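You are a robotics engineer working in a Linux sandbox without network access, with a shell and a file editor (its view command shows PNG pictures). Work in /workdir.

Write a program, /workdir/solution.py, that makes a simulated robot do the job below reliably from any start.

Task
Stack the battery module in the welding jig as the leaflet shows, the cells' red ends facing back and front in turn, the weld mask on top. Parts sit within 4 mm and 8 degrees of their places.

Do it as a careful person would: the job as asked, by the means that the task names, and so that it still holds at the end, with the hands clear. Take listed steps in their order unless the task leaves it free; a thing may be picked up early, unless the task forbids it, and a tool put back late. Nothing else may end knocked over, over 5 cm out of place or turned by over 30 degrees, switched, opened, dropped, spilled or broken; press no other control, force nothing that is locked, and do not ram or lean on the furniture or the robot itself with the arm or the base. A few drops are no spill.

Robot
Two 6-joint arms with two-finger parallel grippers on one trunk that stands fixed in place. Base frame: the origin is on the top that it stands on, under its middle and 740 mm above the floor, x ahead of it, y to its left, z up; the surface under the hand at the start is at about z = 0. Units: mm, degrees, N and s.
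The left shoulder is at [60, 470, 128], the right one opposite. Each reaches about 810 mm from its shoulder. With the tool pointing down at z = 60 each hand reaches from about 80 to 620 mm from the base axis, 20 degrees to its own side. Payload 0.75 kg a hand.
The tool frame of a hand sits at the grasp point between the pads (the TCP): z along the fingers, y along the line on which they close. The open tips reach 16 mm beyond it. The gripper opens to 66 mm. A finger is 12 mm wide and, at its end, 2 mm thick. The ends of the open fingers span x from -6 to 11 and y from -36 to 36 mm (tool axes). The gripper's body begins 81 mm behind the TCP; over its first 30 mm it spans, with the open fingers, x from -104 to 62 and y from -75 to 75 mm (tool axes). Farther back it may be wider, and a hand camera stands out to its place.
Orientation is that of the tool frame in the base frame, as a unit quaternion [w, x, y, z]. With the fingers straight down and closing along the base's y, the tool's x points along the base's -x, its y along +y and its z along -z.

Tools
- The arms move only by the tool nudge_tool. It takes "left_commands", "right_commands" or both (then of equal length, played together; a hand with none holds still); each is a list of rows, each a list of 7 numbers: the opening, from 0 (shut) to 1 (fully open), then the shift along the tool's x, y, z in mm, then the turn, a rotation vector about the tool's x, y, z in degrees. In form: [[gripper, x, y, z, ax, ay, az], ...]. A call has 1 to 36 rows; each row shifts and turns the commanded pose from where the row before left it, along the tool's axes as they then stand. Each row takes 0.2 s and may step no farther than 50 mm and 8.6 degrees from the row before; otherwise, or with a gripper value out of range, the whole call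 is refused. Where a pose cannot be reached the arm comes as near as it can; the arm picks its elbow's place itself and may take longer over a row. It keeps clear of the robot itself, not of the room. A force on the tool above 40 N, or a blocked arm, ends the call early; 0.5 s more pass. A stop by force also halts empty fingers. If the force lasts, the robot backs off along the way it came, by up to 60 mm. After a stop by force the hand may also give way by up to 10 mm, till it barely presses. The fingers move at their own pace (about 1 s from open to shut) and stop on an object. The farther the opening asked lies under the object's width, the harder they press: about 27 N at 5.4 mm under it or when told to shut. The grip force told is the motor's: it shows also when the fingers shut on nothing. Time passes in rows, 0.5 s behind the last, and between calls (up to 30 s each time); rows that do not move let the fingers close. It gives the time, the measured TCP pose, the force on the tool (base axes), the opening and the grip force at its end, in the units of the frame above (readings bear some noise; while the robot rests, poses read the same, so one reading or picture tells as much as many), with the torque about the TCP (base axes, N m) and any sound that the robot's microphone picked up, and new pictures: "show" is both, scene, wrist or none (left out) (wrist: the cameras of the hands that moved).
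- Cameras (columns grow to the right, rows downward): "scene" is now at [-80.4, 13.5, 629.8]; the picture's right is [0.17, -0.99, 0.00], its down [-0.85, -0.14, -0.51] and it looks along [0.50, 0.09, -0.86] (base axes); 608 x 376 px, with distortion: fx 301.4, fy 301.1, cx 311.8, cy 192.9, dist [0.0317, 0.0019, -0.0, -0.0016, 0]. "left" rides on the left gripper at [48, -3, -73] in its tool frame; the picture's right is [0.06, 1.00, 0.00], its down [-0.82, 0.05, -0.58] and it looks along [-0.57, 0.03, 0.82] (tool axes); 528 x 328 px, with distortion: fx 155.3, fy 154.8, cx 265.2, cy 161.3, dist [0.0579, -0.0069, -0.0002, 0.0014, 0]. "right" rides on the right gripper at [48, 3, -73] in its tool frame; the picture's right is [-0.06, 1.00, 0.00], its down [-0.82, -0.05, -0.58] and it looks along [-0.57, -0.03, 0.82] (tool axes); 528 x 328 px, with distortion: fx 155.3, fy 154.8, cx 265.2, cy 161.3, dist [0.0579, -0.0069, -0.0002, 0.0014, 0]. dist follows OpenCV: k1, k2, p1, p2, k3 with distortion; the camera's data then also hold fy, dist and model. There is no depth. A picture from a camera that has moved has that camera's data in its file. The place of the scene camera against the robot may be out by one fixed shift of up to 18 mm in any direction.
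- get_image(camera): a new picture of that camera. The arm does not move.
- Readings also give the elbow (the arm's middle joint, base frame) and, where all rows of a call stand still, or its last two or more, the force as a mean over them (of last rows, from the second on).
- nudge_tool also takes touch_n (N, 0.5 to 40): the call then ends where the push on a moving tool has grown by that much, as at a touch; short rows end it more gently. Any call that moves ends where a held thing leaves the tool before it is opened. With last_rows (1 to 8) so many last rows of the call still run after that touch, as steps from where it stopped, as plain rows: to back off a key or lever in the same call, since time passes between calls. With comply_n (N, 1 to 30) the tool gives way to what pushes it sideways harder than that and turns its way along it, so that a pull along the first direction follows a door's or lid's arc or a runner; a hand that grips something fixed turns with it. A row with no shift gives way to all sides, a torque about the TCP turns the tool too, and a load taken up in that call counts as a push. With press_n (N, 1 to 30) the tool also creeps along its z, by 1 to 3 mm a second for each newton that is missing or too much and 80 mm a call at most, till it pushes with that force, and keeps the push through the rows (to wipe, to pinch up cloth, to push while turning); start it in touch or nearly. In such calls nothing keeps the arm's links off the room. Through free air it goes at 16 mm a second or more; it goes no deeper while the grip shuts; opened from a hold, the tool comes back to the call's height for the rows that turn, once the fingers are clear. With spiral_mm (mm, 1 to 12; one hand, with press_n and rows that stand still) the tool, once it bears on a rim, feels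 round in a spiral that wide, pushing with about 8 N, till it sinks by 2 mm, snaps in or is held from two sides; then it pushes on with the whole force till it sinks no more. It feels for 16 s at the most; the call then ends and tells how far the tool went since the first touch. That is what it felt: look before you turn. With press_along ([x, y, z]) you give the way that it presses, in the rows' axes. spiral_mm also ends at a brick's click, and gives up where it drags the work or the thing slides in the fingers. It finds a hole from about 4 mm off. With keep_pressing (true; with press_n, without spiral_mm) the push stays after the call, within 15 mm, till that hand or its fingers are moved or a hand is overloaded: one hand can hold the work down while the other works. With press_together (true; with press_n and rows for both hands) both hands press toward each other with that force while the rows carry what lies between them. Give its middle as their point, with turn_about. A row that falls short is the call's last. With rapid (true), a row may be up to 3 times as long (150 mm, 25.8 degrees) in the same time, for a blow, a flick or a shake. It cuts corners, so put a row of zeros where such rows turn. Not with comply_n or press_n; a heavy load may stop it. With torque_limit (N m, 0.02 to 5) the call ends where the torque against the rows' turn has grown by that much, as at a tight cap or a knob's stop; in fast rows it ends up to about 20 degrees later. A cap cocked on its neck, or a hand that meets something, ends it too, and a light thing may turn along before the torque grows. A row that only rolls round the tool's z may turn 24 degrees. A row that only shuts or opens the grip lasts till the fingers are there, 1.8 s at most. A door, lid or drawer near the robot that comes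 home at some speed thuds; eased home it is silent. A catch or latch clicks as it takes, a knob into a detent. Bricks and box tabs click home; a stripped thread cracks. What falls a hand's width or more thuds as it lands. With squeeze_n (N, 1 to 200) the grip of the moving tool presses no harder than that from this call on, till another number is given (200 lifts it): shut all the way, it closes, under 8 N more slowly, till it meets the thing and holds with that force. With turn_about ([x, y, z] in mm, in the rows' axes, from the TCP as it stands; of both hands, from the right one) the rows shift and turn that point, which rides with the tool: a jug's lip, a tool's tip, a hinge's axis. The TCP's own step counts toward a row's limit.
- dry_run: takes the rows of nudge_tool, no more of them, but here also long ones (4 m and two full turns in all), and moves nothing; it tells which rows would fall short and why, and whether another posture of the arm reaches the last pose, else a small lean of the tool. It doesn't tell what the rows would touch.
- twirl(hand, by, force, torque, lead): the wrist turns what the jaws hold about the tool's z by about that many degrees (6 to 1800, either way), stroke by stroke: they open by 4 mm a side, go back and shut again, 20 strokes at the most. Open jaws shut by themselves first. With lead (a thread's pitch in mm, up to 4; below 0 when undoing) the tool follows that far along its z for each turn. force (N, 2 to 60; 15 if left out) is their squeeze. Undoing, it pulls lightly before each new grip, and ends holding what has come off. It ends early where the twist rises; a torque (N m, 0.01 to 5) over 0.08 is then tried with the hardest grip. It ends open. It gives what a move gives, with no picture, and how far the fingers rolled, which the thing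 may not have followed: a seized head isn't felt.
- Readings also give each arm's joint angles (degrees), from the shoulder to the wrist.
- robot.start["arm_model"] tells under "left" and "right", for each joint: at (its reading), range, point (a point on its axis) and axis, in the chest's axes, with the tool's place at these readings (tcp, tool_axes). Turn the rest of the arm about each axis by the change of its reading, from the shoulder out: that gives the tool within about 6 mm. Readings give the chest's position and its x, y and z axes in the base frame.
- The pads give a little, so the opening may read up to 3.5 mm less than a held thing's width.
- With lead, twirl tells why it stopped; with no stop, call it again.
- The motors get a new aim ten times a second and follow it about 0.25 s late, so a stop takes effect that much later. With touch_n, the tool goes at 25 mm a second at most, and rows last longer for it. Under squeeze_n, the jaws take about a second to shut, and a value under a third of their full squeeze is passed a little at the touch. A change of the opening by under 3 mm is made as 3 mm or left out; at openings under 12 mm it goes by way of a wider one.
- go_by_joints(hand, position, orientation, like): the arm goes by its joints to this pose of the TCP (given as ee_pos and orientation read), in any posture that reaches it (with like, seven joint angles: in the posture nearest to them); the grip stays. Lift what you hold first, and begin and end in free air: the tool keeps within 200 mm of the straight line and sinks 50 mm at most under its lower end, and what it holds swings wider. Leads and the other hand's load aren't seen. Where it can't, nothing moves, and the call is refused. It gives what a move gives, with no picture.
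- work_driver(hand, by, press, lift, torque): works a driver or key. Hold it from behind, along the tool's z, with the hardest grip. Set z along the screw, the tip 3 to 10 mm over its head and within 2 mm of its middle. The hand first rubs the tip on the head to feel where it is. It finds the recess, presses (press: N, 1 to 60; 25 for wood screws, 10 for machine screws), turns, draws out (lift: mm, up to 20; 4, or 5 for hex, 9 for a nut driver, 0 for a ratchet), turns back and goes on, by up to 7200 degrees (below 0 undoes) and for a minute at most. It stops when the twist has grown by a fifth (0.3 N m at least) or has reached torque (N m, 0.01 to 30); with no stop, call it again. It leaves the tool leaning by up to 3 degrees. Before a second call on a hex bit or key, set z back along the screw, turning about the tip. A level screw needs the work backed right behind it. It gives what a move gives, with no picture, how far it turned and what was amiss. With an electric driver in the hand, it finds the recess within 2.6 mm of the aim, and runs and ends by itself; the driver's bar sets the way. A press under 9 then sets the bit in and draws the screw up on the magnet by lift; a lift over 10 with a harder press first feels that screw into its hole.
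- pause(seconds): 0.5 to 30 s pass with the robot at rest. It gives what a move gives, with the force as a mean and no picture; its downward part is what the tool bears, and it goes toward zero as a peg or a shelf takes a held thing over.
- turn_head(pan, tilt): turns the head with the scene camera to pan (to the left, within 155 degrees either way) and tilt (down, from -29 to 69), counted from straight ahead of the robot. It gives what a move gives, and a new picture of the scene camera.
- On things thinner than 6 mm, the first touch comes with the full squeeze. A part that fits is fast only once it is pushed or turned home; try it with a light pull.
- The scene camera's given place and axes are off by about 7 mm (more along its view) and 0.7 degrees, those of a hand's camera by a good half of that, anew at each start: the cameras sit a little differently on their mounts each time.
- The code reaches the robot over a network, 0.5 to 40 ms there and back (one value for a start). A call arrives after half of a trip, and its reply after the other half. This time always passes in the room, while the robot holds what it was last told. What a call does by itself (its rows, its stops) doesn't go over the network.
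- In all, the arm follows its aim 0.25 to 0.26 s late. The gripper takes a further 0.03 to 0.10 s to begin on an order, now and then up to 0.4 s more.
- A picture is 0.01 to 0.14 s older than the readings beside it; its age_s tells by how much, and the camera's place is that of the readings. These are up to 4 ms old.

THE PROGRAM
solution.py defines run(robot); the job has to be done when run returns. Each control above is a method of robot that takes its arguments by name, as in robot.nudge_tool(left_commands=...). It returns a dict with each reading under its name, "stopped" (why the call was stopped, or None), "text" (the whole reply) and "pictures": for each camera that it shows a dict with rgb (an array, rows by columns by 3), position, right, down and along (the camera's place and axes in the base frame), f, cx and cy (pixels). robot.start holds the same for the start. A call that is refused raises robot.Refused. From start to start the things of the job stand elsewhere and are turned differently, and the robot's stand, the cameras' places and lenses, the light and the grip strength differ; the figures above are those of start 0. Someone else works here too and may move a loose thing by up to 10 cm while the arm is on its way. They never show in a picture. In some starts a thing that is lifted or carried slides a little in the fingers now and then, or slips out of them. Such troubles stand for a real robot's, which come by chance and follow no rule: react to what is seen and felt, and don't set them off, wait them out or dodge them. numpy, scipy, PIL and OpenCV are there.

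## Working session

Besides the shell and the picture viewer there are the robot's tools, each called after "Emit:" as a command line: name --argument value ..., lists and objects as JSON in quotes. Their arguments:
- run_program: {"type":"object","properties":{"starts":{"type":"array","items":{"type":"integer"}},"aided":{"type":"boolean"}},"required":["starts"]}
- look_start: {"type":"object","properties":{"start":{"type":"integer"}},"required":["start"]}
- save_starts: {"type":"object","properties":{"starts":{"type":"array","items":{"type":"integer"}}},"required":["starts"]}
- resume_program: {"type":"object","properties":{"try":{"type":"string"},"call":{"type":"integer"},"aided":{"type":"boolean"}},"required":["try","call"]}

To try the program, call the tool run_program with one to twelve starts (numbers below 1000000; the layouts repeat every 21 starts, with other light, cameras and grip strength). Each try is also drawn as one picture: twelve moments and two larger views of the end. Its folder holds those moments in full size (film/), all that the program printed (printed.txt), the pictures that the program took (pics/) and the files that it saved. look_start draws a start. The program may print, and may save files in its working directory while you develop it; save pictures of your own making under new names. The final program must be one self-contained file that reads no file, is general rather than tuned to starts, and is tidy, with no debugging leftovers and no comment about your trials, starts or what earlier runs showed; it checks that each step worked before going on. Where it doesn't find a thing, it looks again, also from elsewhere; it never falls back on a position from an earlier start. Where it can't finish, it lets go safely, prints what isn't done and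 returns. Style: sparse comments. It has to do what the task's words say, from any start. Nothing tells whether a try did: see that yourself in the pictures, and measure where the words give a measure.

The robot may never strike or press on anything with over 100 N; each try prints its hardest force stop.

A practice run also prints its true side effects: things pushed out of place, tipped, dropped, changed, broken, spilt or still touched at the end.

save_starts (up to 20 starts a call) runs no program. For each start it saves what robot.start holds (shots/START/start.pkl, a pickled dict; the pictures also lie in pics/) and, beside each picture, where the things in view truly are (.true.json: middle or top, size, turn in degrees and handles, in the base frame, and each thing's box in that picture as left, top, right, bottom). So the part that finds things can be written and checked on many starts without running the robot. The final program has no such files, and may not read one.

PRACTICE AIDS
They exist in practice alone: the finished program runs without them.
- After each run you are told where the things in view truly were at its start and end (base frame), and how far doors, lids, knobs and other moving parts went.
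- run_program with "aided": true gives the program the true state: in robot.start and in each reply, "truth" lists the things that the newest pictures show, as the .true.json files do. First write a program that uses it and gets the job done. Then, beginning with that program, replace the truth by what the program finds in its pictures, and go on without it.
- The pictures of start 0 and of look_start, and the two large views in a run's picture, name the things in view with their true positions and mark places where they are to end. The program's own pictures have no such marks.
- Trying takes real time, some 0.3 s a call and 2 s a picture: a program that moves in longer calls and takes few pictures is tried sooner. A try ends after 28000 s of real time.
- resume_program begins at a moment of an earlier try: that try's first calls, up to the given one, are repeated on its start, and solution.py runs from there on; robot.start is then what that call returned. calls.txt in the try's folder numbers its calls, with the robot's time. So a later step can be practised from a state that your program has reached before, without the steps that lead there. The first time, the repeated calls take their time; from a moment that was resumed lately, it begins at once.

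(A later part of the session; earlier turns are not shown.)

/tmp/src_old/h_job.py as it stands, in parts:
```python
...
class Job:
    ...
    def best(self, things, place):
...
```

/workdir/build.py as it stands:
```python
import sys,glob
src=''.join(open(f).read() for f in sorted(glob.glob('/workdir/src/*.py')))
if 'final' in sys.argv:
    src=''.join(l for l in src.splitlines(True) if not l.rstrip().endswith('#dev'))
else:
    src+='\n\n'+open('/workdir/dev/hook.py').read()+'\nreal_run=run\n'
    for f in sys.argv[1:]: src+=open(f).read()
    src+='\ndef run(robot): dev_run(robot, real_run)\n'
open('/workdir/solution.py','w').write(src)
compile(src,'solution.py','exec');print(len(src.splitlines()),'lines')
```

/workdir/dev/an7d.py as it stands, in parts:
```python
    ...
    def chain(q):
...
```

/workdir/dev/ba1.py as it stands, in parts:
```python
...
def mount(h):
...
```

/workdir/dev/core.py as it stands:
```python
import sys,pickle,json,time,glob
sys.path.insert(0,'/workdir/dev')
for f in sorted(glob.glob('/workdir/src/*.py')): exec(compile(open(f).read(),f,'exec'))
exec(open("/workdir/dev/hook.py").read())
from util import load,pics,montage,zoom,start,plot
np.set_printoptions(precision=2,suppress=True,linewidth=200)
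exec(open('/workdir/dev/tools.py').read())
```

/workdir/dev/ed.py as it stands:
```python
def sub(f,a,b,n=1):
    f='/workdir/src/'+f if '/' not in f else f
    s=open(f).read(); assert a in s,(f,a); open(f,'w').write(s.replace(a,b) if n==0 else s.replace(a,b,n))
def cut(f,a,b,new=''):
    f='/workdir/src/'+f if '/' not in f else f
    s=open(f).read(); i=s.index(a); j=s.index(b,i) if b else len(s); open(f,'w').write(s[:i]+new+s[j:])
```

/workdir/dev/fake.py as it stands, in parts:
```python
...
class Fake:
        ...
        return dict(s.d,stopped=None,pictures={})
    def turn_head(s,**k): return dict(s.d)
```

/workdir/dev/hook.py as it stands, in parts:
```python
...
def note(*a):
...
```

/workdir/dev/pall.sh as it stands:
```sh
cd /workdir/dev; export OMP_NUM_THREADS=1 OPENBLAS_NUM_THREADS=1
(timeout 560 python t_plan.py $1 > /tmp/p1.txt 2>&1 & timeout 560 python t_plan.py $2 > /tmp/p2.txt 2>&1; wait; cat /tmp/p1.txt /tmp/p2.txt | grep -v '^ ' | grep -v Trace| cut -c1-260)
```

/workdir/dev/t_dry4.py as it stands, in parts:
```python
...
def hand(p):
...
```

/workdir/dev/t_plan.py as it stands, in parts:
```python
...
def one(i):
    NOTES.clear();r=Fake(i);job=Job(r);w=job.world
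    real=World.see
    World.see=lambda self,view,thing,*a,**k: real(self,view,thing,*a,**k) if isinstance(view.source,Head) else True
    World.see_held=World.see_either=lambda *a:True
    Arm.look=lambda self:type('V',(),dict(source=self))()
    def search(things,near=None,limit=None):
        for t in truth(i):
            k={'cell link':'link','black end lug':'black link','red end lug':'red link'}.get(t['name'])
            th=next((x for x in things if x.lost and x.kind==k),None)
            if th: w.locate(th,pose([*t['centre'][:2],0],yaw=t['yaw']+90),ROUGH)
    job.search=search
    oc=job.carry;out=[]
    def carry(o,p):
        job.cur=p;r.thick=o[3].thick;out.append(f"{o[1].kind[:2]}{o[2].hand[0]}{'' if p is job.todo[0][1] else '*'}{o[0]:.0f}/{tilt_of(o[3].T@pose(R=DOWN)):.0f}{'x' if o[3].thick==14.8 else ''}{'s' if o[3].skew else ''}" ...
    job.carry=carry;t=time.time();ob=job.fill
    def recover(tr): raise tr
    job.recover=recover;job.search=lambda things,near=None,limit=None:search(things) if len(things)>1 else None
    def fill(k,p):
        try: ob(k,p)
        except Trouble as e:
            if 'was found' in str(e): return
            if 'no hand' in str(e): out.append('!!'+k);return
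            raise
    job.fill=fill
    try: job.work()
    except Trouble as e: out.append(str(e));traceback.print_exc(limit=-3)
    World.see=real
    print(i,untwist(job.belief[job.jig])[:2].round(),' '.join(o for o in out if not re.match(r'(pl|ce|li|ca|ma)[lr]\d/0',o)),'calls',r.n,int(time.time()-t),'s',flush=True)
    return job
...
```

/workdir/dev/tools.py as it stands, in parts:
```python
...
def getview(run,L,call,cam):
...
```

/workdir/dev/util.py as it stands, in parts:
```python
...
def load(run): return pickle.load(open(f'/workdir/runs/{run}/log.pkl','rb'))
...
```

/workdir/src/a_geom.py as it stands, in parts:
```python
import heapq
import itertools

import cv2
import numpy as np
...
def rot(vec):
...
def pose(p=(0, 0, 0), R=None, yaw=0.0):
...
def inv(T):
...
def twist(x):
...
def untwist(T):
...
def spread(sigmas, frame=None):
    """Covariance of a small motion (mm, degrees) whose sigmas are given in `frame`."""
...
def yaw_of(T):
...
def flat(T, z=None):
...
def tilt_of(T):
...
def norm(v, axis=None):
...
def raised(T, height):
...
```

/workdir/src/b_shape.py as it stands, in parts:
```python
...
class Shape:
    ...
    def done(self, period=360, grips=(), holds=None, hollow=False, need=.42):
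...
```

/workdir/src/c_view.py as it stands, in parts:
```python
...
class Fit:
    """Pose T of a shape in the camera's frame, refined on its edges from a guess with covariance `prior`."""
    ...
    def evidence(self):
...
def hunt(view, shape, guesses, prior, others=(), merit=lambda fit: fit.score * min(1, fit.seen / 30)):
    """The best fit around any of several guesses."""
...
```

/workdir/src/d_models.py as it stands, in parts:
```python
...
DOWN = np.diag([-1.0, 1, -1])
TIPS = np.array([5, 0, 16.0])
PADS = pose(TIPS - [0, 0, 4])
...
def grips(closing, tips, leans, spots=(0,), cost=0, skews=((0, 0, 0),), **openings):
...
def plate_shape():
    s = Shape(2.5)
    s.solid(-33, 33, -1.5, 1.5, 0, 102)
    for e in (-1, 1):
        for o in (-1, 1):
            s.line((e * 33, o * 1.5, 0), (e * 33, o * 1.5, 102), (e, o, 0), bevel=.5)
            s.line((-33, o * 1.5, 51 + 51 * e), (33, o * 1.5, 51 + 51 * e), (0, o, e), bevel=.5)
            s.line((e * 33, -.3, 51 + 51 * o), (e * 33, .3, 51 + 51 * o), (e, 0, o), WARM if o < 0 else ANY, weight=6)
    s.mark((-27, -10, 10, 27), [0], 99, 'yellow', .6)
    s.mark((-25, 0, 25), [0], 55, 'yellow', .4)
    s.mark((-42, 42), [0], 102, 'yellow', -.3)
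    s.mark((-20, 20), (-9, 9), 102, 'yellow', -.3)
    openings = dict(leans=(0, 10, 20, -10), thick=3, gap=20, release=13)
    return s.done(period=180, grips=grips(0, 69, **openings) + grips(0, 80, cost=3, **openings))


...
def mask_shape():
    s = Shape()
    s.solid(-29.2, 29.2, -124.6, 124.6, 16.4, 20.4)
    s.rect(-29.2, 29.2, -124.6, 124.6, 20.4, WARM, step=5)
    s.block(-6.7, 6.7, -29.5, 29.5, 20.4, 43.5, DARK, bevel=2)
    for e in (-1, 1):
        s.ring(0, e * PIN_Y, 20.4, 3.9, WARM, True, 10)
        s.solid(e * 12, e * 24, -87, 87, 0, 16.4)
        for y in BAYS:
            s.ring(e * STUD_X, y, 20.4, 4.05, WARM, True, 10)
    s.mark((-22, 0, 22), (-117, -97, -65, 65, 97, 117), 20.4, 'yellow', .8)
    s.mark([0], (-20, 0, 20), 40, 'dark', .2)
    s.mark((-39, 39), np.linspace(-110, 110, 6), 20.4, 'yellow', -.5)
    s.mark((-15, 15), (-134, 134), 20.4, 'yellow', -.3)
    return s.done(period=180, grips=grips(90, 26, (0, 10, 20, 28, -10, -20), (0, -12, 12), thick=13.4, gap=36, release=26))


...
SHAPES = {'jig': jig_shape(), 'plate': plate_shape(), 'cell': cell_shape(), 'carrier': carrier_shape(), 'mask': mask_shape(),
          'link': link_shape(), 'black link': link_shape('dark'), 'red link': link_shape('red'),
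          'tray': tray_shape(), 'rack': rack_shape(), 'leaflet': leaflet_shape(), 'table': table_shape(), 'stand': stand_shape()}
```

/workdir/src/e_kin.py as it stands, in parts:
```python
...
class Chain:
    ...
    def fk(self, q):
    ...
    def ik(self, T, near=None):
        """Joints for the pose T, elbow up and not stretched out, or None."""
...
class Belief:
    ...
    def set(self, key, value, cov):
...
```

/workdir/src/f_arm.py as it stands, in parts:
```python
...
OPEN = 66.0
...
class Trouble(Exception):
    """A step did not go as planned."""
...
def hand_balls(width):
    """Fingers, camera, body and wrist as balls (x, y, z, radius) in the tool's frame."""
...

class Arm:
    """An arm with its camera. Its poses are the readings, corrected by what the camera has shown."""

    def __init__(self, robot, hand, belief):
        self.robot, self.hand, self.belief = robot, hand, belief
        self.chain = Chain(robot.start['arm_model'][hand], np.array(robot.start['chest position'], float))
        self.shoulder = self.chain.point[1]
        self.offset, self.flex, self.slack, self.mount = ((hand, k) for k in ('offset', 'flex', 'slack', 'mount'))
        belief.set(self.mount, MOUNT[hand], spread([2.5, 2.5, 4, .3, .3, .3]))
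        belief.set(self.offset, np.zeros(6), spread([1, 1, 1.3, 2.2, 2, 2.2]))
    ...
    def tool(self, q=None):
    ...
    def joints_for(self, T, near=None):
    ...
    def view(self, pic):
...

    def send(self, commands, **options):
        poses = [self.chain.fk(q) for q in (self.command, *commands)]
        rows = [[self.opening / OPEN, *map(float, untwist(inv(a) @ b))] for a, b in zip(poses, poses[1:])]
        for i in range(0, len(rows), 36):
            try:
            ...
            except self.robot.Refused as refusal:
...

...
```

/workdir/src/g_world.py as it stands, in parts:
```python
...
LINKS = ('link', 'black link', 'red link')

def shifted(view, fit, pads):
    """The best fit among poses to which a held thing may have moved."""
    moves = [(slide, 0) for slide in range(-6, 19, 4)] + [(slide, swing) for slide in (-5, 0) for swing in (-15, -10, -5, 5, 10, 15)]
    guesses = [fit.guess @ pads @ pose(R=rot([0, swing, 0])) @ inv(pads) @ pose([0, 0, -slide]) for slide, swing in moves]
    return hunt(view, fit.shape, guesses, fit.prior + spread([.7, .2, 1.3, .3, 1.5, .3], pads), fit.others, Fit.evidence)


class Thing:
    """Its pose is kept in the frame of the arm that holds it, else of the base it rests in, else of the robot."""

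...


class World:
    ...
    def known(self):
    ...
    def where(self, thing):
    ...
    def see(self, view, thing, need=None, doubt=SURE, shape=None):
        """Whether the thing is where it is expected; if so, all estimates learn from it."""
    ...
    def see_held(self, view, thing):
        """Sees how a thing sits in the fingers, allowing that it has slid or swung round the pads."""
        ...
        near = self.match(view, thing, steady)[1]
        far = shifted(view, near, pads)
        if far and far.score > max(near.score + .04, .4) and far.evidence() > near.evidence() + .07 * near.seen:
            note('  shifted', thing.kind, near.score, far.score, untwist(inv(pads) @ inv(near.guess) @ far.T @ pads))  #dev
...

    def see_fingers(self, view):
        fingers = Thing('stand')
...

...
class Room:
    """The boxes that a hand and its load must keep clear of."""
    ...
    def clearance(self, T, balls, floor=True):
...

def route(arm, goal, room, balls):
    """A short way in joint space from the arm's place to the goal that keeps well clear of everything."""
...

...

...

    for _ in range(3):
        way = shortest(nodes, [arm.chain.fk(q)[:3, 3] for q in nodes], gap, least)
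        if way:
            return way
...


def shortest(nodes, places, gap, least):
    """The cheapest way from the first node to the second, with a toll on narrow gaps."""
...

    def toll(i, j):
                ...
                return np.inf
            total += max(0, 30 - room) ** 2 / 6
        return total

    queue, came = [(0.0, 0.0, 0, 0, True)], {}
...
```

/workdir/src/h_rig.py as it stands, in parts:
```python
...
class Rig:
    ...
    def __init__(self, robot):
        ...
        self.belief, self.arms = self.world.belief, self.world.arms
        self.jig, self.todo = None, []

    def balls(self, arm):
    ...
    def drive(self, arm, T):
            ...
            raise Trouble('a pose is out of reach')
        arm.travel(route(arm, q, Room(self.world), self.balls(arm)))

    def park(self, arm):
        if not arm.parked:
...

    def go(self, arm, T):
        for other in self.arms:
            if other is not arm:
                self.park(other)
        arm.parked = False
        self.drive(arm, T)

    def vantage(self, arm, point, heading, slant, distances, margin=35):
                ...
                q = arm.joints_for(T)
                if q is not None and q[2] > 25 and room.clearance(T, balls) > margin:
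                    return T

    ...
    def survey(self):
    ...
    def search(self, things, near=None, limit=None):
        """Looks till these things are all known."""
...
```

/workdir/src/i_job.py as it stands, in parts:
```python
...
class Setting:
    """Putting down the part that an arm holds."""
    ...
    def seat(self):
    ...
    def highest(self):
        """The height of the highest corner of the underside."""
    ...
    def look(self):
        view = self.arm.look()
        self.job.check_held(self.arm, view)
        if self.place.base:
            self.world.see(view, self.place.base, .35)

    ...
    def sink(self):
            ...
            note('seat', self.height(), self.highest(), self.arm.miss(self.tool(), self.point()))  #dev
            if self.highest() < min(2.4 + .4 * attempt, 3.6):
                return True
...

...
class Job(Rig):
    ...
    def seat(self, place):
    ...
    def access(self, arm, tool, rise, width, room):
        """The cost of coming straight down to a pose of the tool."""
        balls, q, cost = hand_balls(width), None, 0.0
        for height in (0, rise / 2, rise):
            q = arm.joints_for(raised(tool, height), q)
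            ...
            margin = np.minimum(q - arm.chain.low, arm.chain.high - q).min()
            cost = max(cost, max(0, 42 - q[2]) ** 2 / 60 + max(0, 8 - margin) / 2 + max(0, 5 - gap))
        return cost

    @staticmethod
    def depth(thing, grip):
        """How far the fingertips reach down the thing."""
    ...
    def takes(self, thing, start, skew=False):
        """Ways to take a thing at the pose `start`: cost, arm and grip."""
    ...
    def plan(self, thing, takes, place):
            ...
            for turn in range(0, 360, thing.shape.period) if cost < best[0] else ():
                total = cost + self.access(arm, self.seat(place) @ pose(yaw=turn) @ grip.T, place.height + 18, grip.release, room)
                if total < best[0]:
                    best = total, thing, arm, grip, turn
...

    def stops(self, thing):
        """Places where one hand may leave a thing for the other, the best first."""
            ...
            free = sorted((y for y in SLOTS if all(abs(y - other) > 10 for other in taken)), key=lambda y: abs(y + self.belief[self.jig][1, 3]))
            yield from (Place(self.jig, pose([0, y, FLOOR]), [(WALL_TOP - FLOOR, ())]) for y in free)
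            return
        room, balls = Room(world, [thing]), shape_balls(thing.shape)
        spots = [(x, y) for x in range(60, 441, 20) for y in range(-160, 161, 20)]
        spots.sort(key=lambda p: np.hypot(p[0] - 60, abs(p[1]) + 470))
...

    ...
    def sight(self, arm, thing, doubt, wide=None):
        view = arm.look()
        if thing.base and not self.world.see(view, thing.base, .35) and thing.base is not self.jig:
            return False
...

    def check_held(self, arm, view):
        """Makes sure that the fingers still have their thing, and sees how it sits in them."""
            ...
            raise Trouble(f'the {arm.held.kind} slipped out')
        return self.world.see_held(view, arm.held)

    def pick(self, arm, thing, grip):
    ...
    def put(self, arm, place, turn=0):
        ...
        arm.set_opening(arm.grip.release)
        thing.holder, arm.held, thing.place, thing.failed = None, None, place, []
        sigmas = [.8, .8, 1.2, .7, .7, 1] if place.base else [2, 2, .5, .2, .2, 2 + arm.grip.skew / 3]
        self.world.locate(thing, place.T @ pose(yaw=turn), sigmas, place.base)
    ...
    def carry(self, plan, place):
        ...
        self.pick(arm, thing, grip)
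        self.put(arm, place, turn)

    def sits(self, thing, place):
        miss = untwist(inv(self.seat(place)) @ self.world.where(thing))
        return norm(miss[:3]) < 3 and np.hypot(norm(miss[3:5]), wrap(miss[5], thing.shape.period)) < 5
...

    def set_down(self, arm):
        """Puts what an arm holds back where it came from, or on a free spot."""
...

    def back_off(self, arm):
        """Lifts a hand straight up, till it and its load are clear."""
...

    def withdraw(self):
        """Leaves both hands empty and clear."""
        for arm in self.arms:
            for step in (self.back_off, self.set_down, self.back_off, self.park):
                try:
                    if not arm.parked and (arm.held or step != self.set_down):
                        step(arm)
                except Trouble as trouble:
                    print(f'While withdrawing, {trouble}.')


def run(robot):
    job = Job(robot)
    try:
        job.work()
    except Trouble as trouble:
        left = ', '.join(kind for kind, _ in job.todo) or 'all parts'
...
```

View /workdir/pics/a.png

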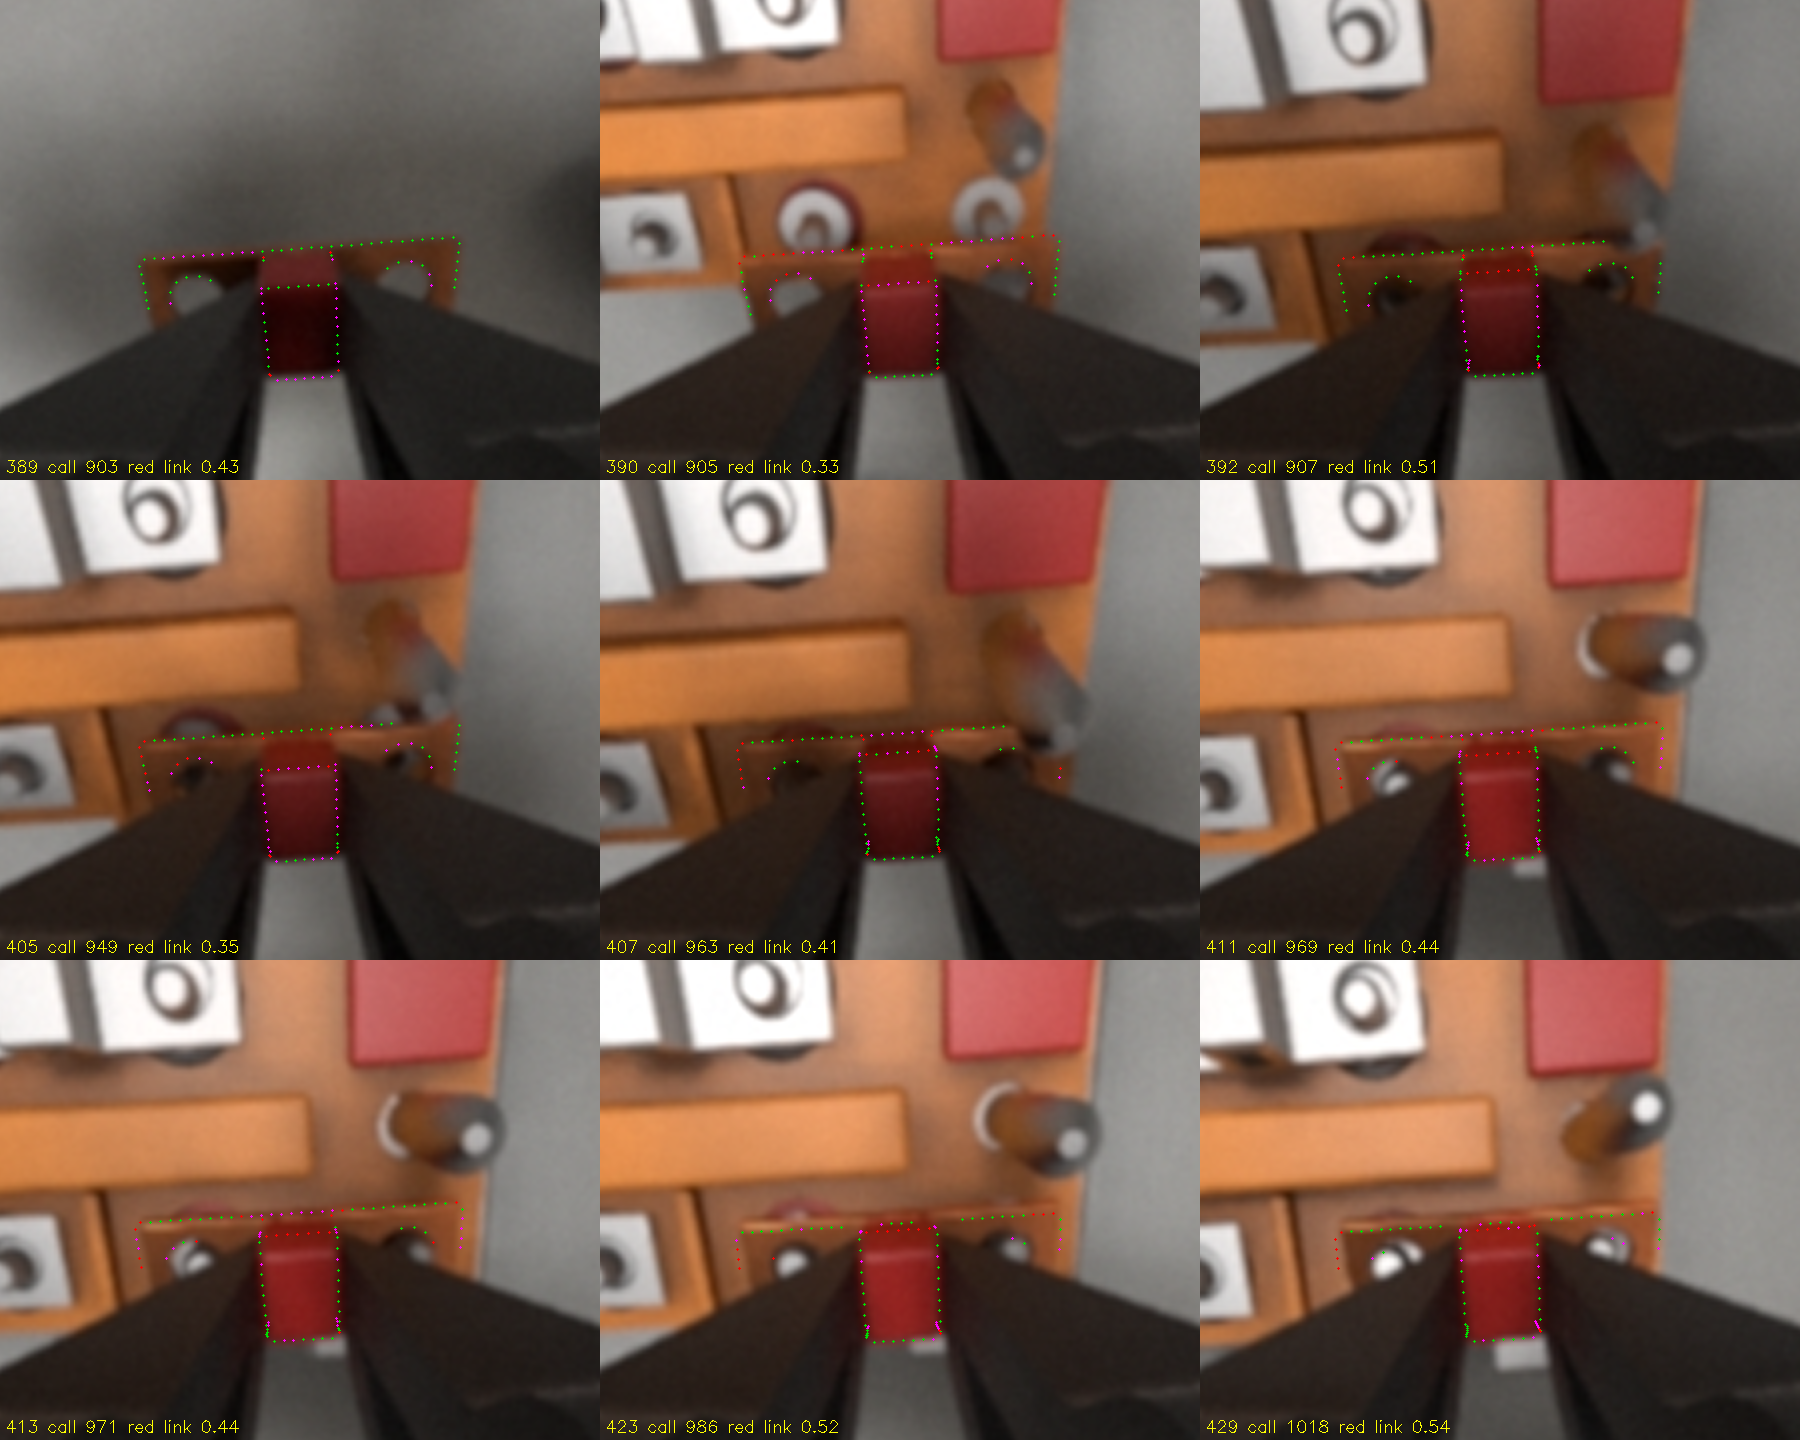

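```bash
cd /workdir/dev; python - <<'E'
from ed import *
sub('a_geom.py','import itertools\n','import itertools\nimport re\n')
# rows: splitting and dry runs
sub('f_arm.py','''    def send(self, commands, **options):
        poses = [self.chain.fk(q) for q in (self.command, *commands)]
        rows = [[self.opening / OPEN, *map(float, untwist(inv(a) @ b))] for a, b in zip(poses, poses[1:])]
''','''    def rows(self, commands):
        poses = [self.chain.fk(q) for q in (self.command, *commands)]
        return [[self.opening / OPEN, *map(float, untwist(inv(a) @ b))] for a, b in zip(poses, poses[1:])]

    def refused(self, joints):
        """Which of these joint positions the robot would stop short of."""
        rows = self.rows([*np.linspace(self.command, joints[0], 5)[1:], *joints])
        try:
            short = re.search(r'fall short: row ([\\d, ]+)', self.robot.dry_run(**{self.hand + '_commands': rows})['text'])
        except self.robot.Refused:
            short = None
        return np.isin(np.arange(len(joints)) + 5, [int(n) for n in re.findall(r'\\d+', short[1])] if short else [])

    def send(self, commands, **options):
        parts = [int(max(norm(row[1:4]) / 45, norm(row[4:]) / 7.8)) + 2 for row in self.rows(commands)]
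        commands = [q for a, b, n in zip((self.command, *commands), commands, parts) for q in np.linspace(a, b, n)[1:]]
        rows = self.rows(commands)
''')
sub('g_world.py','def route(arm, goal, room, balls):','def route(arm, goal, room, balls, barred):')
sub('g_world.py','gap, least)\n        if way','gap, least, barred)\n        if way')
sub('g_world.py','def shortest(nodes, places, gap, least):','def shortest(nodes, places, gap, least, barred):')
sub('g_world.py','''            total += max(0, 30 - room) ** 2 / 6
        return total
''','''            total += max(0, 30 - room) ** 2 / 6
        return np.inf if barred(np.linspace(nodes[i], nodes[j], min(n, 30) + 1)[1:]).any() else total
''')
sub('h_rig.py','''        self.jig, self.todo = None, []
''','''        self.body, self.tested = Room(self.world), {}
        self.jig, self.todo = None, []

    def cramped(self, arm, q):
        return q[2] > 136 or self.body.clearance(arm.chain.fk(q), WIDE_HAND, floor=False) < 35

    def barred(self, arm, joints):
        """Which of these joint positions the robot would refuse as too near its own body."""
        return arm.refused(joints) if any(self.cramped(arm, q) for q in joints) else np.zeros(len(joints), bool)

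    def squeeze(self, arm, tool, rise):
        """The cost of how near the robot's own body is on the way down to a pose of the tool."""
        key = (arm.hand, *np.round(tool[:3, 3] / 3), *np.round(tool[:3, :2].ravel() * 20), rise // 3)
        if key not in self.tested:
            self.clear_for(arm)
            way = min((np.r_[body - tool[:2, 3], 0] for body in (0, arm.shoulder[:2])), key=norm)
            joints = [arm.joints_for(pose(nearer * way / norm(way)) @ raised(tool, h)) for nearer in (2, 8) for h in (rise, rise / 2, 0)]
            joints = list(itertools.takewhile(lambda q: q is not None, joints))
            free = np.argmax([*arm.refused(joints), True]) if joints else 0
            self.tested[key] = 1 if free == 6 else 6 if free >= 3 else np.inf
        return self.tested[key]
''')
sub('h_rig.py','Room(self.world), self.balls(arm)))\n\n    def park','Room(self.world), self.balls(arm), lambda joints: self.barred(arm, joints)))\n\n    def park')
sub('h_rig.py','''    def go(self, arm, T):
        for other in self.arms:
            if other is not arm:
                self.park(other)
''','''    def clear_for(self, arm):
        for other in self.arms:
            if other is not arm:
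                self.park(other)

    def go(self, arm, T):
        self.clear_for(arm)
''')
sub('h_rig.py','q[2] > 25 and room.clearance(T, balls) > margin:','q[2] > 25 and room.clearance(T, balls) > margin and not self.cramped(arm, q):')
sub('f_arm.py','''class Arm:
''','''WIDE_HAND = hand_balls(OPEN)


class Arm:
''')
sub('i_job.py','''        balls, q, cost = hand_balls(width), None, 0.0
''','''        balls, q, cost, cramped = hand_balls(width), None, 0.0, False
''')
sub('i_job.py','''max(0, 5 - gap))
        return cost
''','''max(0, 5 - gap))
            cramped = cramped or self.cramped(arm, q)
        return cost + (self.squeeze(arm, tool, rise) if cramped else 0)
''')
# planning for things that swing or slide in the fingers
sub('i_job.py','''                total = cost + self.access(arm, self.seat(place) @ pose(yaw=turn) @ grip.T, place.height + 18, grip.release, room)
''','''                tool = self.seat(place) @ pose(yaw=turn) @ grip.T
                total = cost + self.access(arm, tool, place.height + 18, grip.release, room)
                if total < best[0]:
                    swings = (-6, 6) if thing.kind in ('carrier', 'mask') else (0,)
                    total += 3 * sum(arm.joints_for(raised(tool @ swung(angle), place.height + 22)) is None for angle in swings)
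''')
sub('g_world.py','''def shifted(view, fit, pads):
    """The best fit among poses to which a held thing may have moved."""
    moves = [(slide, 0) for slide in range(-6, 19, 4)] + [(slide, swing) for slide in (-5, 0) for swing in (-15, -10, -5, 5, 10, 15)]
    guesses = [fit.guess @ pads @ pose(R=rot([0, swing, 0])) @ inv(pads) @ pose([0, 0, -slide]) for slide, swing in moves]
    return hunt(view, fit.shape, guesses, fit.prior + spread([.7, .2, 1.3, .3, 1.5, .3], pads), fit.others, Fit.evidence)
''','''def swung(angle, pads=PADS):
    return pads @ pose(R=rot([0, angle, 0])) @ inv(pads)


def shifted(view, fit, pads, far):
    """The best fit among poses to which a held thing may have moved: down, along the pads and round them."""
    moves = [(down, 0, 0) for down in range(-6, 19, 4)] + [(down, 0, swing) for down in (-5, 0) for swing in (-15, -10, -5, 5, 10, 15)]
    if far:
        moves = itertools.product(range(-8, 29, 4), range(-12, 13, 3), range(-18, 19, 6))
    ahead = pads[:3, 0] * [1, 1, 0]
    guesses = [fit.guess @ swung(swing, pads) @ pose(along * ahead - [0, 0, down]) for down, along, swing in moves]
    return hunt(view, fit.shape, guesses, fit.prior + spread([.7, .2, 1.3, .3, 1.5, .3], pads), fit.others, Fit.evidence)
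''')
cut('g_world.py','        far = shifted(view, near, pads)\n','    def see_fingers','''        gain = .15 if thing.kind in LINKS else .04
        for far in (False, True) if near.score < thing.shape.need else (False,):
            fit = shifted(view, near, pads, far)
            if fit and fit.score > max(near.score + gain + .1 * far, .4) and fit.evidence() > near.evidence() + .07 * near.seen:
                note('  shifted', thing.kind, far, near.score, fit.score, untwist(inv(pads) @ inv(near.guess) @ fit.T @ pads))  #dev
                T = view.mount @ fit.T
                self.belief.set(thing, T, spread([1, .4, 1, .6, 1.2, .6], inv(T) @ PADS))
                if fit.score > .5:
                    break
                near = fit
        return self.see(view, thing, thing.shape.need - .07, steady)

''')
E
cat > t_held3.py <<'E'
from core import *
run=sys.argv[1];L=load(run)
E
sed -n 1,60p tools.py; cat t_held2.py
```

```text
def draw(view,fits,s=3,crop=None,guess=False):
    im=np.clip(view.rgb,0,255).astype('uint8').copy()
    im[view.hidden>0]=im[view.hidden>0]//2+np.array([0,50,0],'uint8')
    im=cv2.resize(im,None,fx=s,fy=s,interpolation=cv2.INTER_CUBIC)
    for f in fits:
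        if guess:
            for u in Edges(view,f.shape,f.guess,f.others).uv: cv2.circle(im,tuple(np.round((u+.5)*s-.5).astype(int).tolist()),0,(0,255,255),-1)
        if not hasattr(f,'edges'): continue
        for u,r in zip(f.edges.uv,f.offset):
            c=(255,0,0) if np.isnan(r) else (0,200,0) if abs(r)<.5 else (255,0,255)
            cv2.circle(im,tuple(np.round((u+.5)*s-.5).astype(int).tolist()),1,c,-1)
    if crop: im=im[int(crop[1]*s):int((crop[1]+crop[3])*s),int(crop[0]*s):int((crop[0]+crop[2])*s)]
    return im
def geomfit(build,g,free,items,iters=4,verbose=True,reach=2.5):
    """items: list of [view,T,prior,others]; joint refinement of geometry parameters and poses (priors stay at the first T)"""
    counts=[];orig=Shape.count
    def rec(self,n): c=orig(self,n);counts.append(c);return c
    g=dict(g);T0=[it[1] for it in items]
    for it in range(iters):
        counts.clear();Shape.count=rec;S=build(g);dS=[]
        for k in free:
            c=iter(counts);Shape.count=lambda self,n:next(c)
            dS.append(build({**g,k:g[k]+.01}))
        Shape.count=orig
        H=np.eye(len(free))*.02;b=np.zeros(len(free));fits=[]
        for item,Tp in zip(items,T0):
            v,T,prior,others=item[:4]
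            f=Fit(v,S,Tp,prior,others,wide=True);fits.append(f)
            if f.score<.15: continue
            item[1]=f.T;e=Edges(v,S,f.T,others);d,sure=e.match(np.full(len(e.uv),reach if it<iters-2 else 1.5))
            Jg=[]
            for s2 in dS:
                dX=(s2.point-S.point)[e.idx]/.01;dr=(s2.radius-S.radius)[e.idx]/.01
                rad=S.radius[e.idx];dX=dX+(e.X-S.point[e.idx])*(dr/np.where(rad==0,1,rad))[:,None]
                Jg.append((e.J[:,:3]*dX).sum(1))
            Jg=np.array(Jg).T;w=e.weight*sure/(1+(d/.6)**2);w*=min(1,150/w.sum())/.49
            info=np.linalg.inv(prior+1e-8*np.eye(6));x0=untwist(inv(Tp)@f.T)
            A=e.J.T@(e.J*w[:,None])+info;B=e.J.T@(Jg*w[:,None])
            H+=Jg.T@(Jg*w[:,None])-B.T@np.linalg.solve(A,B);b+=Jg.T@(w*d)-B.T@np.linalg.solve(A,e.J.T@(w*d)-info@x0)
        x=np.linalg.solve(H,b);sd=np.sqrt(np.diag(np.linalg.inv(H)))
        for k,dx in zip(free,x): g[k]+=dx
        if verbose and it in(0,iters-1): print(' '.join(f'{k}={g[k]:.2f}({s:.2f})' for k,s in zip(free,sd)));print('  scores',np.array([f.score for f in fits]))
    return g,fits
def views():
    out={}
    for k,d in pickle.load(open('/workdir/dev/views.pkl','rb')).items():
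        v=View.__new__(View);v.__dict__=d;out[k]=v
    return out
def ortho(v,T,z,w,h,s):
    """top-down resampling about frame T at height z; image right=-y, up=+x"""
    a,b=np.meshgrid(-(np.arange(w*s)/s-w/2),-(np.arange(h*s)/s-h/2));X=apply(T,np.stack([b,a,a*0+z],-1))
    im=np.clip(cv2.remap(v.rgb,v.pixels(X).astype('float32'),None,cv2.INTER_CUBIC),0,255).astype('uint8')
    for y in range(-(w//20)*10,w//2,10): cv2.line(im,(int((w/2-y)*s),0),(int((w/2-y)*s),10 if y%50 else 20),(255,0,255),1)
    for x in range(-(h//20)*10,h//2,10): cv2.line(im,(0,int((h/2-x)*s)),(10 if x%50 else 20,int((h/2-x)*s)),(255,0,255),1)
    return im
def tri(*obs):
    A=np.zeros((3,3));b=np.zeros(3)
    for v,uv in obs:
        d=v.rays(uv)[0];d/=norm(d);P=np.eye(3)-np.outer(d,d);A+=P;b+=P@v.T[:3,3]
    return np.linalg.solve(A,b)
from core import *
import core,sys
def plate(kind=WARM,w=4,side=WARM,bev=.5,W=1.5,C=0):
    s = Shape(2.5)
    s.solid(-33, 33, -1.5, 1.5, 0, 102)
    for e in (-1, 1):
        for o in (-1, 1):
            s.line((e * 33, o * W, 0), (e * 33, o * W, 102), (e, o, 0), side, bevel=bev)
            s.line((-33, o * W, 51 + 51 * e), (33, o * W, 51 + 51 * e), (0, o, e), side, bevel=bev)
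            s.line((e * 33, -.3, 51 + 51 * o), (e * 33, .3, 51 + 51 * o), (e, 0, o),kind, weight=w,bevel=C)
    return s.done()
seqs=[]
for run in ('015_start21','015_start23','015_start24'):
    L=load(run);calls=set();new=True
    for i,f in enumerate(L['fits']):
        if not f['held']:
            if f['kind']=='plate': new=True
            continue
        if f['kind']!='plate' or f['call'] in calls: continue
        calls.add(f['call'])
        if new: seqs.append([]);new=False
        seqs[-1].append((run,f,getview(run,L,f['call'],f['cam'])))
seqs=[s for s in seqs if (s[0][0][-2:],s[0][1]['call']) not in (('21',160),('23',100),('21',329),('24',183))]
def test(S,show=False):
    sp=[];sc=[];bias=[]
    for s in seqs:
        G=s[0][1]['guess'];pads=inv(s[0][2].mount@G)@PADS;P=s[0][1]['prior'];out=[]
        for run,f,v in s[:3]:
            fit=Fit(v,S,G,P,[(SHAPES[k],T) for k,T in f['others']]);out.append(untwist(inv(G)@fit.T)*[np.sign(pads[0,0]),np.sign(pads[1,1]),1,1,1,1]);sc.append(fit.score)
        out=np.array(out);sp.append(out[1:]-out[0]);bias.append(out[0])
        if show: print(run[-2:],s[0][1]['call'],out[:,0].round(1),out[:,1].round(1),out[:,2].round(1))
    sp=np.concatenate(sp);print('mean',sp.mean(0),'sd',sp.std(0),'first',np.mean(bias,0)[:3],'score',np.mean(sc).round(2))
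if __name__=='__main__':
    for k in (dict(kind=ANY),dict(),dict(w=8),dict(w=16),dict(w=8,side=ANY),dict(w=8,side=ANY,bev=.2)):
        print(k);test(plate(**k))
    test(plate(w=8),True)
```

```bash
cd /workdir/dev; python - <<'E'
from ed import *
cut('g_world.py','def shifted(view, fit, pads, far):','class Thing:','''def shifted(view, near, pads):
    """The fit of a held thing that has moved down, along the pads or round them, if that explains the picture much better."""
    moves = [(down, 0, 0) for down in range(-6, 19, 4)] + [(0, along, 0) for along in (-6, -3, 3, 6)]
    moves += [(down, 0, swing) for down in (-5, 0) for swing in (-15, -10, -5, 5, 10, 15)]
    if near.score < near.shape.need:
        moves += itertools.product(range(-8, 29, 4), range(-12, 13, 3), range(-18, 19, 6))
    ahead = pads[:3, 0] * [1, 1, 0]
    guesses = [near.guess @ swung(swing, pads) @ pose(along * ahead - [0, 0, down]) for down, along, swing in moves]
    fit = hunt(view, near.shape, guesses, near.prior + spread([.7, .2, 1.3, .3, 1.5, .3], pads), near.others, Fit.evidence)
    gain = .15 if near.shape in [SHAPES[kind] for kind in LINKS] else .04
    if fit and fit.score > max(near.score + gain, .4) and fit.evidence() > near.evidence() + .07 * near.seen:
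        return fit


''')
cut('g_world.py','        gain = .15 if thing.kind in LINKS else .04\n','    def see_fingers','''        far = shifted(view, near, pads)
        if far:
            note('  shifted', thing.kind, near.score, far.score, untwist(inv(pads) @ inv(near.guess) @ far.T @ pads))  #dev
            T = view.mount @ far.T
            self.belief.set(thing, T, spread([1, .4, 1, .6, 1.2, .6], inv(T) @ PADS))
        return self.see(view, thing, thing.shape.need - .07, steady)

''')
sub('d_models.py',"return s.done(period=180, grips=grips(90, 26,","return s.done(period=180, need=.38, grips=grips(90, 26,")
sub('d_models.py',"return s.done(period=180, grips=grips(0, 69,","return s.done(period=180, need=.36, grips=grips(0, 69,")
E
sed -n 60,100p tools.py | grep -n "def getview" -A12
cat > t_held3.py <<'E'
from core import *
for a in sys.argv[1:]:
    run,ids=a.split(':');L=load(run)
    for i in eval(ids+','):
        f=L['fits'][i];v=getview(run,L,f['call'],f['cam']);v.mount=f['mount'];v.width=f['width']
        near=Fit(v,SHAPES[f['kind']],f['guess'],f['prior'],[(SHAPES[k],T) for k,T in f['others']])
        pads=inv(v.mount@f['guess'])@PADS;t=time.time();far=shifted(v,near,pads)
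        print(run,i,f['kind'],round(near.score,2),far and (round(far.score,2),untwist(inv(pads)@inv(near.guess)@far.T@pads)),round(time.time()-t,1))
E
python t_held3.py 017_start22:248,250,252,254,267 017_start29:389,390,405,466 016_start9:299,357,374 017_start44:291,278
```

```text
20:def getview(run,L,call,cam):
21-    c=dict((L['calls'][call-1][2] if call else L['start'])['pictures'][cam]);c['rgb']=cv2.imread(picfile(run,L,call,cam))[:,:,::-1]
22-    v=View(c);fs=[f for f in L['fits'] if f['call']==call and f['cam']==cam]
23-    if fs: v.T=fs[-1]['C'];v.hidden=np.unpackbits(fs[-1]['hidden'])[:v.h*v.w].reshape(v.h,v.w);v.width=fs[-1]['width'];v.mount=fs[-1].get('mount',MOUNT.get(cam,np.eye(4)))
24-    return v
017_start22 248 carrier 0.12 (np.float64(0.56), array([  7.39,  -0.09,   4.37,   0.41, -11.08,  -1.34])) 4.3
017_start22 250 carrier 0.1 (np.float64(0.42), array([ 10.49,  -0.74,   4.07,   0.44, -10.51,  -2.37])) 4.1
017_start22 252 carrier 0.16 (np.float64(0.73), array([ 9.98, -0.09,  3.88,  0.01, -4.55, -0.57])) 3.7
017_start22 254 carrier 0.06 None 29.3
017_start22 267 carrier 0.06 None 26.2
017_start29 389 red link 0.43 None 0.1
017_start29 390 red link 0.33 None 0.1
017_start29 405 red link 0.35 None 0.1
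017_start29 466 mask 0.39 None 0.2
016_start9 299 link 0.23 None 0.9
016_start9 357 black link 0.36 None 0.1
016_start9 374 red link 0.34 None 0.1
017_start44 291 link 0.29 None 0.8
017_start44 278 link 0.3 None 0.1
```

```bash
cd /workdir/dev; python - <<'E'
from ed import *
sub('i_job.py','''        self.job.check_held(self.arm, view)
''','''        self.job.check_held(self.arm, view, exact=bool(self.place.base))
''')
sub('i_job.py','''    def check_held(self, arm, view):''','''    def check_held(self, arm, view, exact=True):''')
sub('i_job.py','''        return self.world.see_held(view, arm.held)
''','''        if not self.world.see_held(view, arm.held) and exact and arm.held.kind not in LINKS:
            raise Trouble(f'the {arm.held.kind} sits askew in the fingers')
''')
sub('i_job.py','if self.highest() < min(2.4 + .4 * attempt, 3.6):','if self.highest() < (min(2.4 + .4 * attempt, 3.6) if self.place.base else 4.5 + attempt):')
sub('i_job.py','''    def stops(self, thing):''','''    def stops(self, thing, anywhere=False):''')
sub('i_job.py','''for y in free)
            return
''','''for y in free)
            if not anywhere:
                return
''')
sub('i_job.py','self.world.see(view, thing.base, .35) and thing.base is not','self.world.see(view, thing.base, .28) and thing.base is not')
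sub('i_job.py','''        thing.holder, arm.held, thing.place, thing.failed = None, None, place, []
''','''        thing.holder, arm.held, thing.place = None, None, place
''')
sub('i_job.py','''        self.put(arm, place, turn)

    def sits''','''        self.put(arm, place, turn)
        thing.failed = []

    def sits''')
cut('i_job.py','    def set_down(self, arm):','    def back_off','''    def set_down(self, arm, anywhere=False):
        """Puts what an arm holds back where it came from, or on a free spot."""
        thing, room, tries = arm.held, Room(self.world), 0
        places = itertools.chain(thing.haunts[-1:], self.stops(thing, anywhere))
        for place, turn in itertools.product(places, range(0, 360, thing.shape.period)):
            if tries > 2 and place.base:
                continue
            if tries < 6 and self.access(arm, Setting(self, arm, place, turn).tool(), place.height + 18, arm.grip.release, room) < 20:
                try:
                    return self.put(arm, place, turn)
                except Trouble:
                    tries += 1
                    self.back_off(arm)
                    if not arm.held:
                        raise
        raise Trouble(f'the {thing.kind} cannot be put down')

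''')
cut('i_job.py','    def withdraw(self):','def run(','''    def withdraw(self):
        """Leaves both hands empty and clear."""
        def let_go(arm):
            if arm.held:
                self.set_down(arm, anywhere=True)

        for arm in self.arms:
            for step in (self.back_off, let_go, self.back_off, self.park):
                try:
                    if not arm.parked:
                        step(arm)
                except Trouble as trouble:
                    print(f'While withdrawing, {trouble}.')


''')
sub('/workdir/dev/fake.py','''    def turn_head''','''    def dry_run(s,**k):
        s.dry=getattr(s,'dry',0)+1;bad=[]
        for h in s.ch:
            c=s.c[h];T=s.ch[h].fk(c)
            for n,r in enumerate(k.get(h+'_commands',[])):
                T=T@twist(np.array(r[1:]));q=s.ch[h].ik(T)
                if q is None or q[2]>151 or s.body.clearance(T,WIDE_HAND,False)<14: bad.append(str(n+1))
        return dict(text='left hand would fall short: row '+', '.join(bad)+' (row 1' if bad else 'fine')
    def turn_head''')
sub('/workdir/dev/t_plan.py','w=job.world\n','w=job.world;r.body=job.body;r.dry=0\n')
sub('/workdir/dev/t_plan.py',"'calls',r.n,","'calls',r.n,'dry',r.dry,")
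E
ls ../shots | tr '\n' ' '; bash pall.sh "0 1 2 3 4 5 6 7 8 9" "10 11 12 13 14 15 16 17 18 19"
```

```text
0 1 10 11 12 13 14 15 16 17 18 19 2 3 4 5 6 7 8 9 0 [246.  81.] plr*4/0 plr*4/0 plr*4/0 plr6/10 car*6/20 cal12/20 lil8/10 lil10/30 lir*11/0 lil8/10 mal6/20 calls 438 dry 261 36 s
1 [206. -81.] cel8/10 cel*5/0 cel10/18 cel*6/0 car6/10 !!link !!link mal5/20 calls 359 dry 223 33 s
2 [192. -18.] cel8/10 cel13/18 !!link !!link calls 335 dry 115 29 s
3 [246.  12.] plr*4/0 plr5/10 cel7/10 cel9/18 lil8/10 lir*11/20x lir12/10 calls 383 dry 269 38 s
4 [249. -35.] cel13/18 cel10/18 cel*7/10 cer9/10 lir5/10 lir*14/10x mal4/10 calls 380 dry 351 36 s
5 [252.  18.] plr*4/0 plr6/10 cel7/10 cel10/18 calls 368 dry 89 27 s
6 [244. -14.] plr6/10 cel9/18 cel7/10 cel*5/0 lir6/10 lir7/10 lir*12/10s lir8/10 calls 376 dry 348 41 s
7 [246.  77.] plr*4/0 plr*4/0 plr*5/0 plr6/10 car*7/20 cal12/20 lil8/10 lir*10/20 lil8/10 mal11/20 calls 439 dry 291 41 s
8 [246.  79.] plr*4/0 plr*4/0 plr*4/0 plr5/10 car6/20 lir*10/20 lil9/20 mal4/10 calls 420 dry 142 35 s
9 [145.  21.] plr*3/0 cel7/10 car8/20 lil7/10 mal6/20 calls 365 dry 209 33 s
10 [241. -28.] cel9/18 cel7/10 cel*4/0 lir5/10 lir11/20 mal4/10 calls 361 dry 136 25 s
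11 [251. -22.] plr5/10 cel9/18 cel7/10 cel*8/18 cer10/0 lir6/10 lir8/10 lir9/20 calls 362 dry 169 27 s
12 [252. -29.] cel9/18 cel9/10 cel*8/18 cer10/0 car6/10 lir10/30 mal5/20 calls 363 dry 159 28 s
13 [258.  72.] plr*3/0 plr*3/0 plr*4/0 plr5/10 car6/20 lir*10/20 lil11/20 calls 422 dry 138 33 s
14 [237. -18.] plr5/10 cel8/18 cel7/10 cel*4/0 lir5/10 lir11/20 mal4/10 calls 365 dry 186 30 s
15 [255. -27.] plr5/10 cel9/18 cel8/10 cel*6/0 lir5/10 lir7/10 mal5/10 calls 359 dry 156 27 s
16 [235.  17.] plr*4/0 plr5/10 cel6/10 cel9/18 lir5/10 lil8/20 lir8/10 calls 370 dry 62 27 s
17 [234. -16.] plr5/10 cel8/18 cel7/10 cel*4/0 lir6/10 calls 360 dry 141 29 s
18 [155. -27.] cel7/10 cel7/10 cel13/18 lir5/10 lir7/10 calls 348 dry 140 28 s
19 [258. -29.] cel10/18 cel9/10 cel*8/18 cer10/0 lir6/10 lir10/20 mal4/10 calls 361 dry 171 28 s
```

```bash
cd /workdir/dev; cat > t_why.py <<'E'
from t_plan import *
import collections
for i in map(int,sys.argv[1:]):
    job=one(i);w=job.world
    for t in w.known():
        if t.kind in LINKS and not t.done:
            T=w.where(t);room=Room(w,[t]);print(t.kind,untwist(T))
            rows=[]
            for arm in job.arms:
                for g in t.shape.grips:
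                    tool=flat(T)@g.approach;rise=job.depth(t,g)+30;Q=[arm.joints_for(raised(tool,h)) for h in(0,rise)]
                    if any(q is None for q in Q): continue
                    gap=min(room.clearance(raised(tool,h),hand_balls(g.gap),False) for h in(0,rise/2,rise))
                    body=min(job.body.clearance(raised(tool,h),WIDE_HAND,False) for h in(0,rise/2,rise))
                    rows.append((round(min(gap*4,body),1),arm.hand,g.thick,round(tilt_of(g.T@pose(R=DOWN))),round(g.skew),round(gap,1),round(body),round(max(q[2] for q in Q)),round(min(q[2] for q in Q))))
            print(len(rows));[print('  ',*r) for r in sorted(rows)[::-1][:6]]
E
python t_why.py 1 2 2>&1 | cut -c1-200
```

```text
1 [206. -81.] cel8/10 cel*5/0 cel10/18 cel*6/0 car6/10 !!link !!link mal5/20 calls 359 dry 223 36 s
link [ 110. -357.    0.   -0.   -0. -112.]
220
   12.6 right 10 30 25 6.4 13 144 141
   11.0 right 10 20 0 3.1 11 149 146
   10.7 right 10 10 0 2.9 11 155 151
   9.4 right 10 10 12 2.4 9 155 151
   8.9 right 10 20 12 3.8 9 149 145
   8.8 right 10 20 25 6.8 9 148 145
2 [192. -18.] cel8/10 cel13/18 !!link !!link calls 335 dry 115 30 s
link [  65.   48.    0.   -0.   -0. -179.]
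436
   -3.2 left 14.8 30 12 5.9 -3 127 125
   -5.7 left 14.8 20 12 0.2 -6 119 117
   -7.2 left 14.8 30 25 2.8 -7 125 123
   -8.9 left 14.8 20 22 -2.2 -6 120 118
   -21.7 left 14.8 30 25 -5.4 -5 127 125
   -24.9 right 14.8 10 22 -6.2 -2 52 48
```

View /workdir/shots/2/pics/000_scene.png

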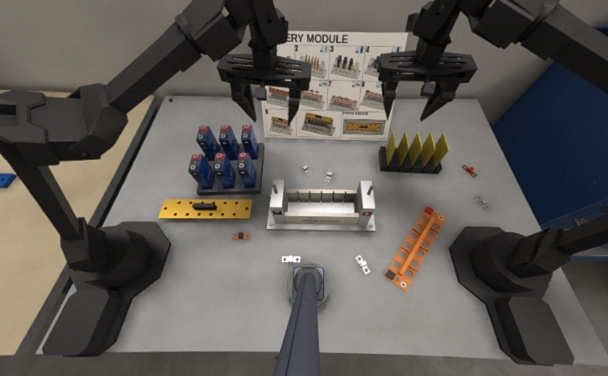

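```bash
cd /workdir; cat > dev/x_sq.py <<'E'
def real_run(robot):
    job=Job(robot);job.survey();w=job.world
    job.search([t for t in w.things if t.lost])
    for a in job.arms: job.park(a)
    w.things=[t for t in w.things if t.kind not in('cell','plate')]
    for t in sorted([t for t in w.known() if t.kind in LINKS+('carrier','mask')],key=lambda t:t.kind!='carrier'):
        T=w.where(t)
        for skew in (False,True):
            ways=job.takes(t,T,skew)
            note('TAKES',t.kind,untwist(T)[[0,1,5]],skew,len(ways),[f"{c:.0f}{a.hand[0]}/{tilt_of(g.T@pose(R=DOWN)):.0f}/{g.thick}/{g.skew:.0f}" for c,a,g in ways[:4]])
            if len(ways)>2: break
        else:
            if t.kind in LINKS:
                room=Room(w,[t]);out=[]
                for arm in job.arms:
                    if norm(T[:2,3]-arm.shoulder[:2])>560: continue
                    for yaw in range(0,360,15):
                        for lean in (-45,-30,-15,0,15,30,45):
                            for roll in (-30,-15,0,15,30):
                                tool=pose([*T[:2,3],8],rot([0,0,yaw_of(T)+yaw])@rot([0,-lean,0])@rot([roll,0,0])@DOWN)@pose(-TIPS)
                                c=job.access(arm,tool,20,24,room)
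                                if c<np.inf: out.append((round(c),arm.hand[0],yaw,lean,roll))
                note('WIDE',len(out),sorted(out))
        if t.kind=='carrier': w.things.remove(t)
E
python build.py dev/x_sq.py
```

```text
1970 lines
```

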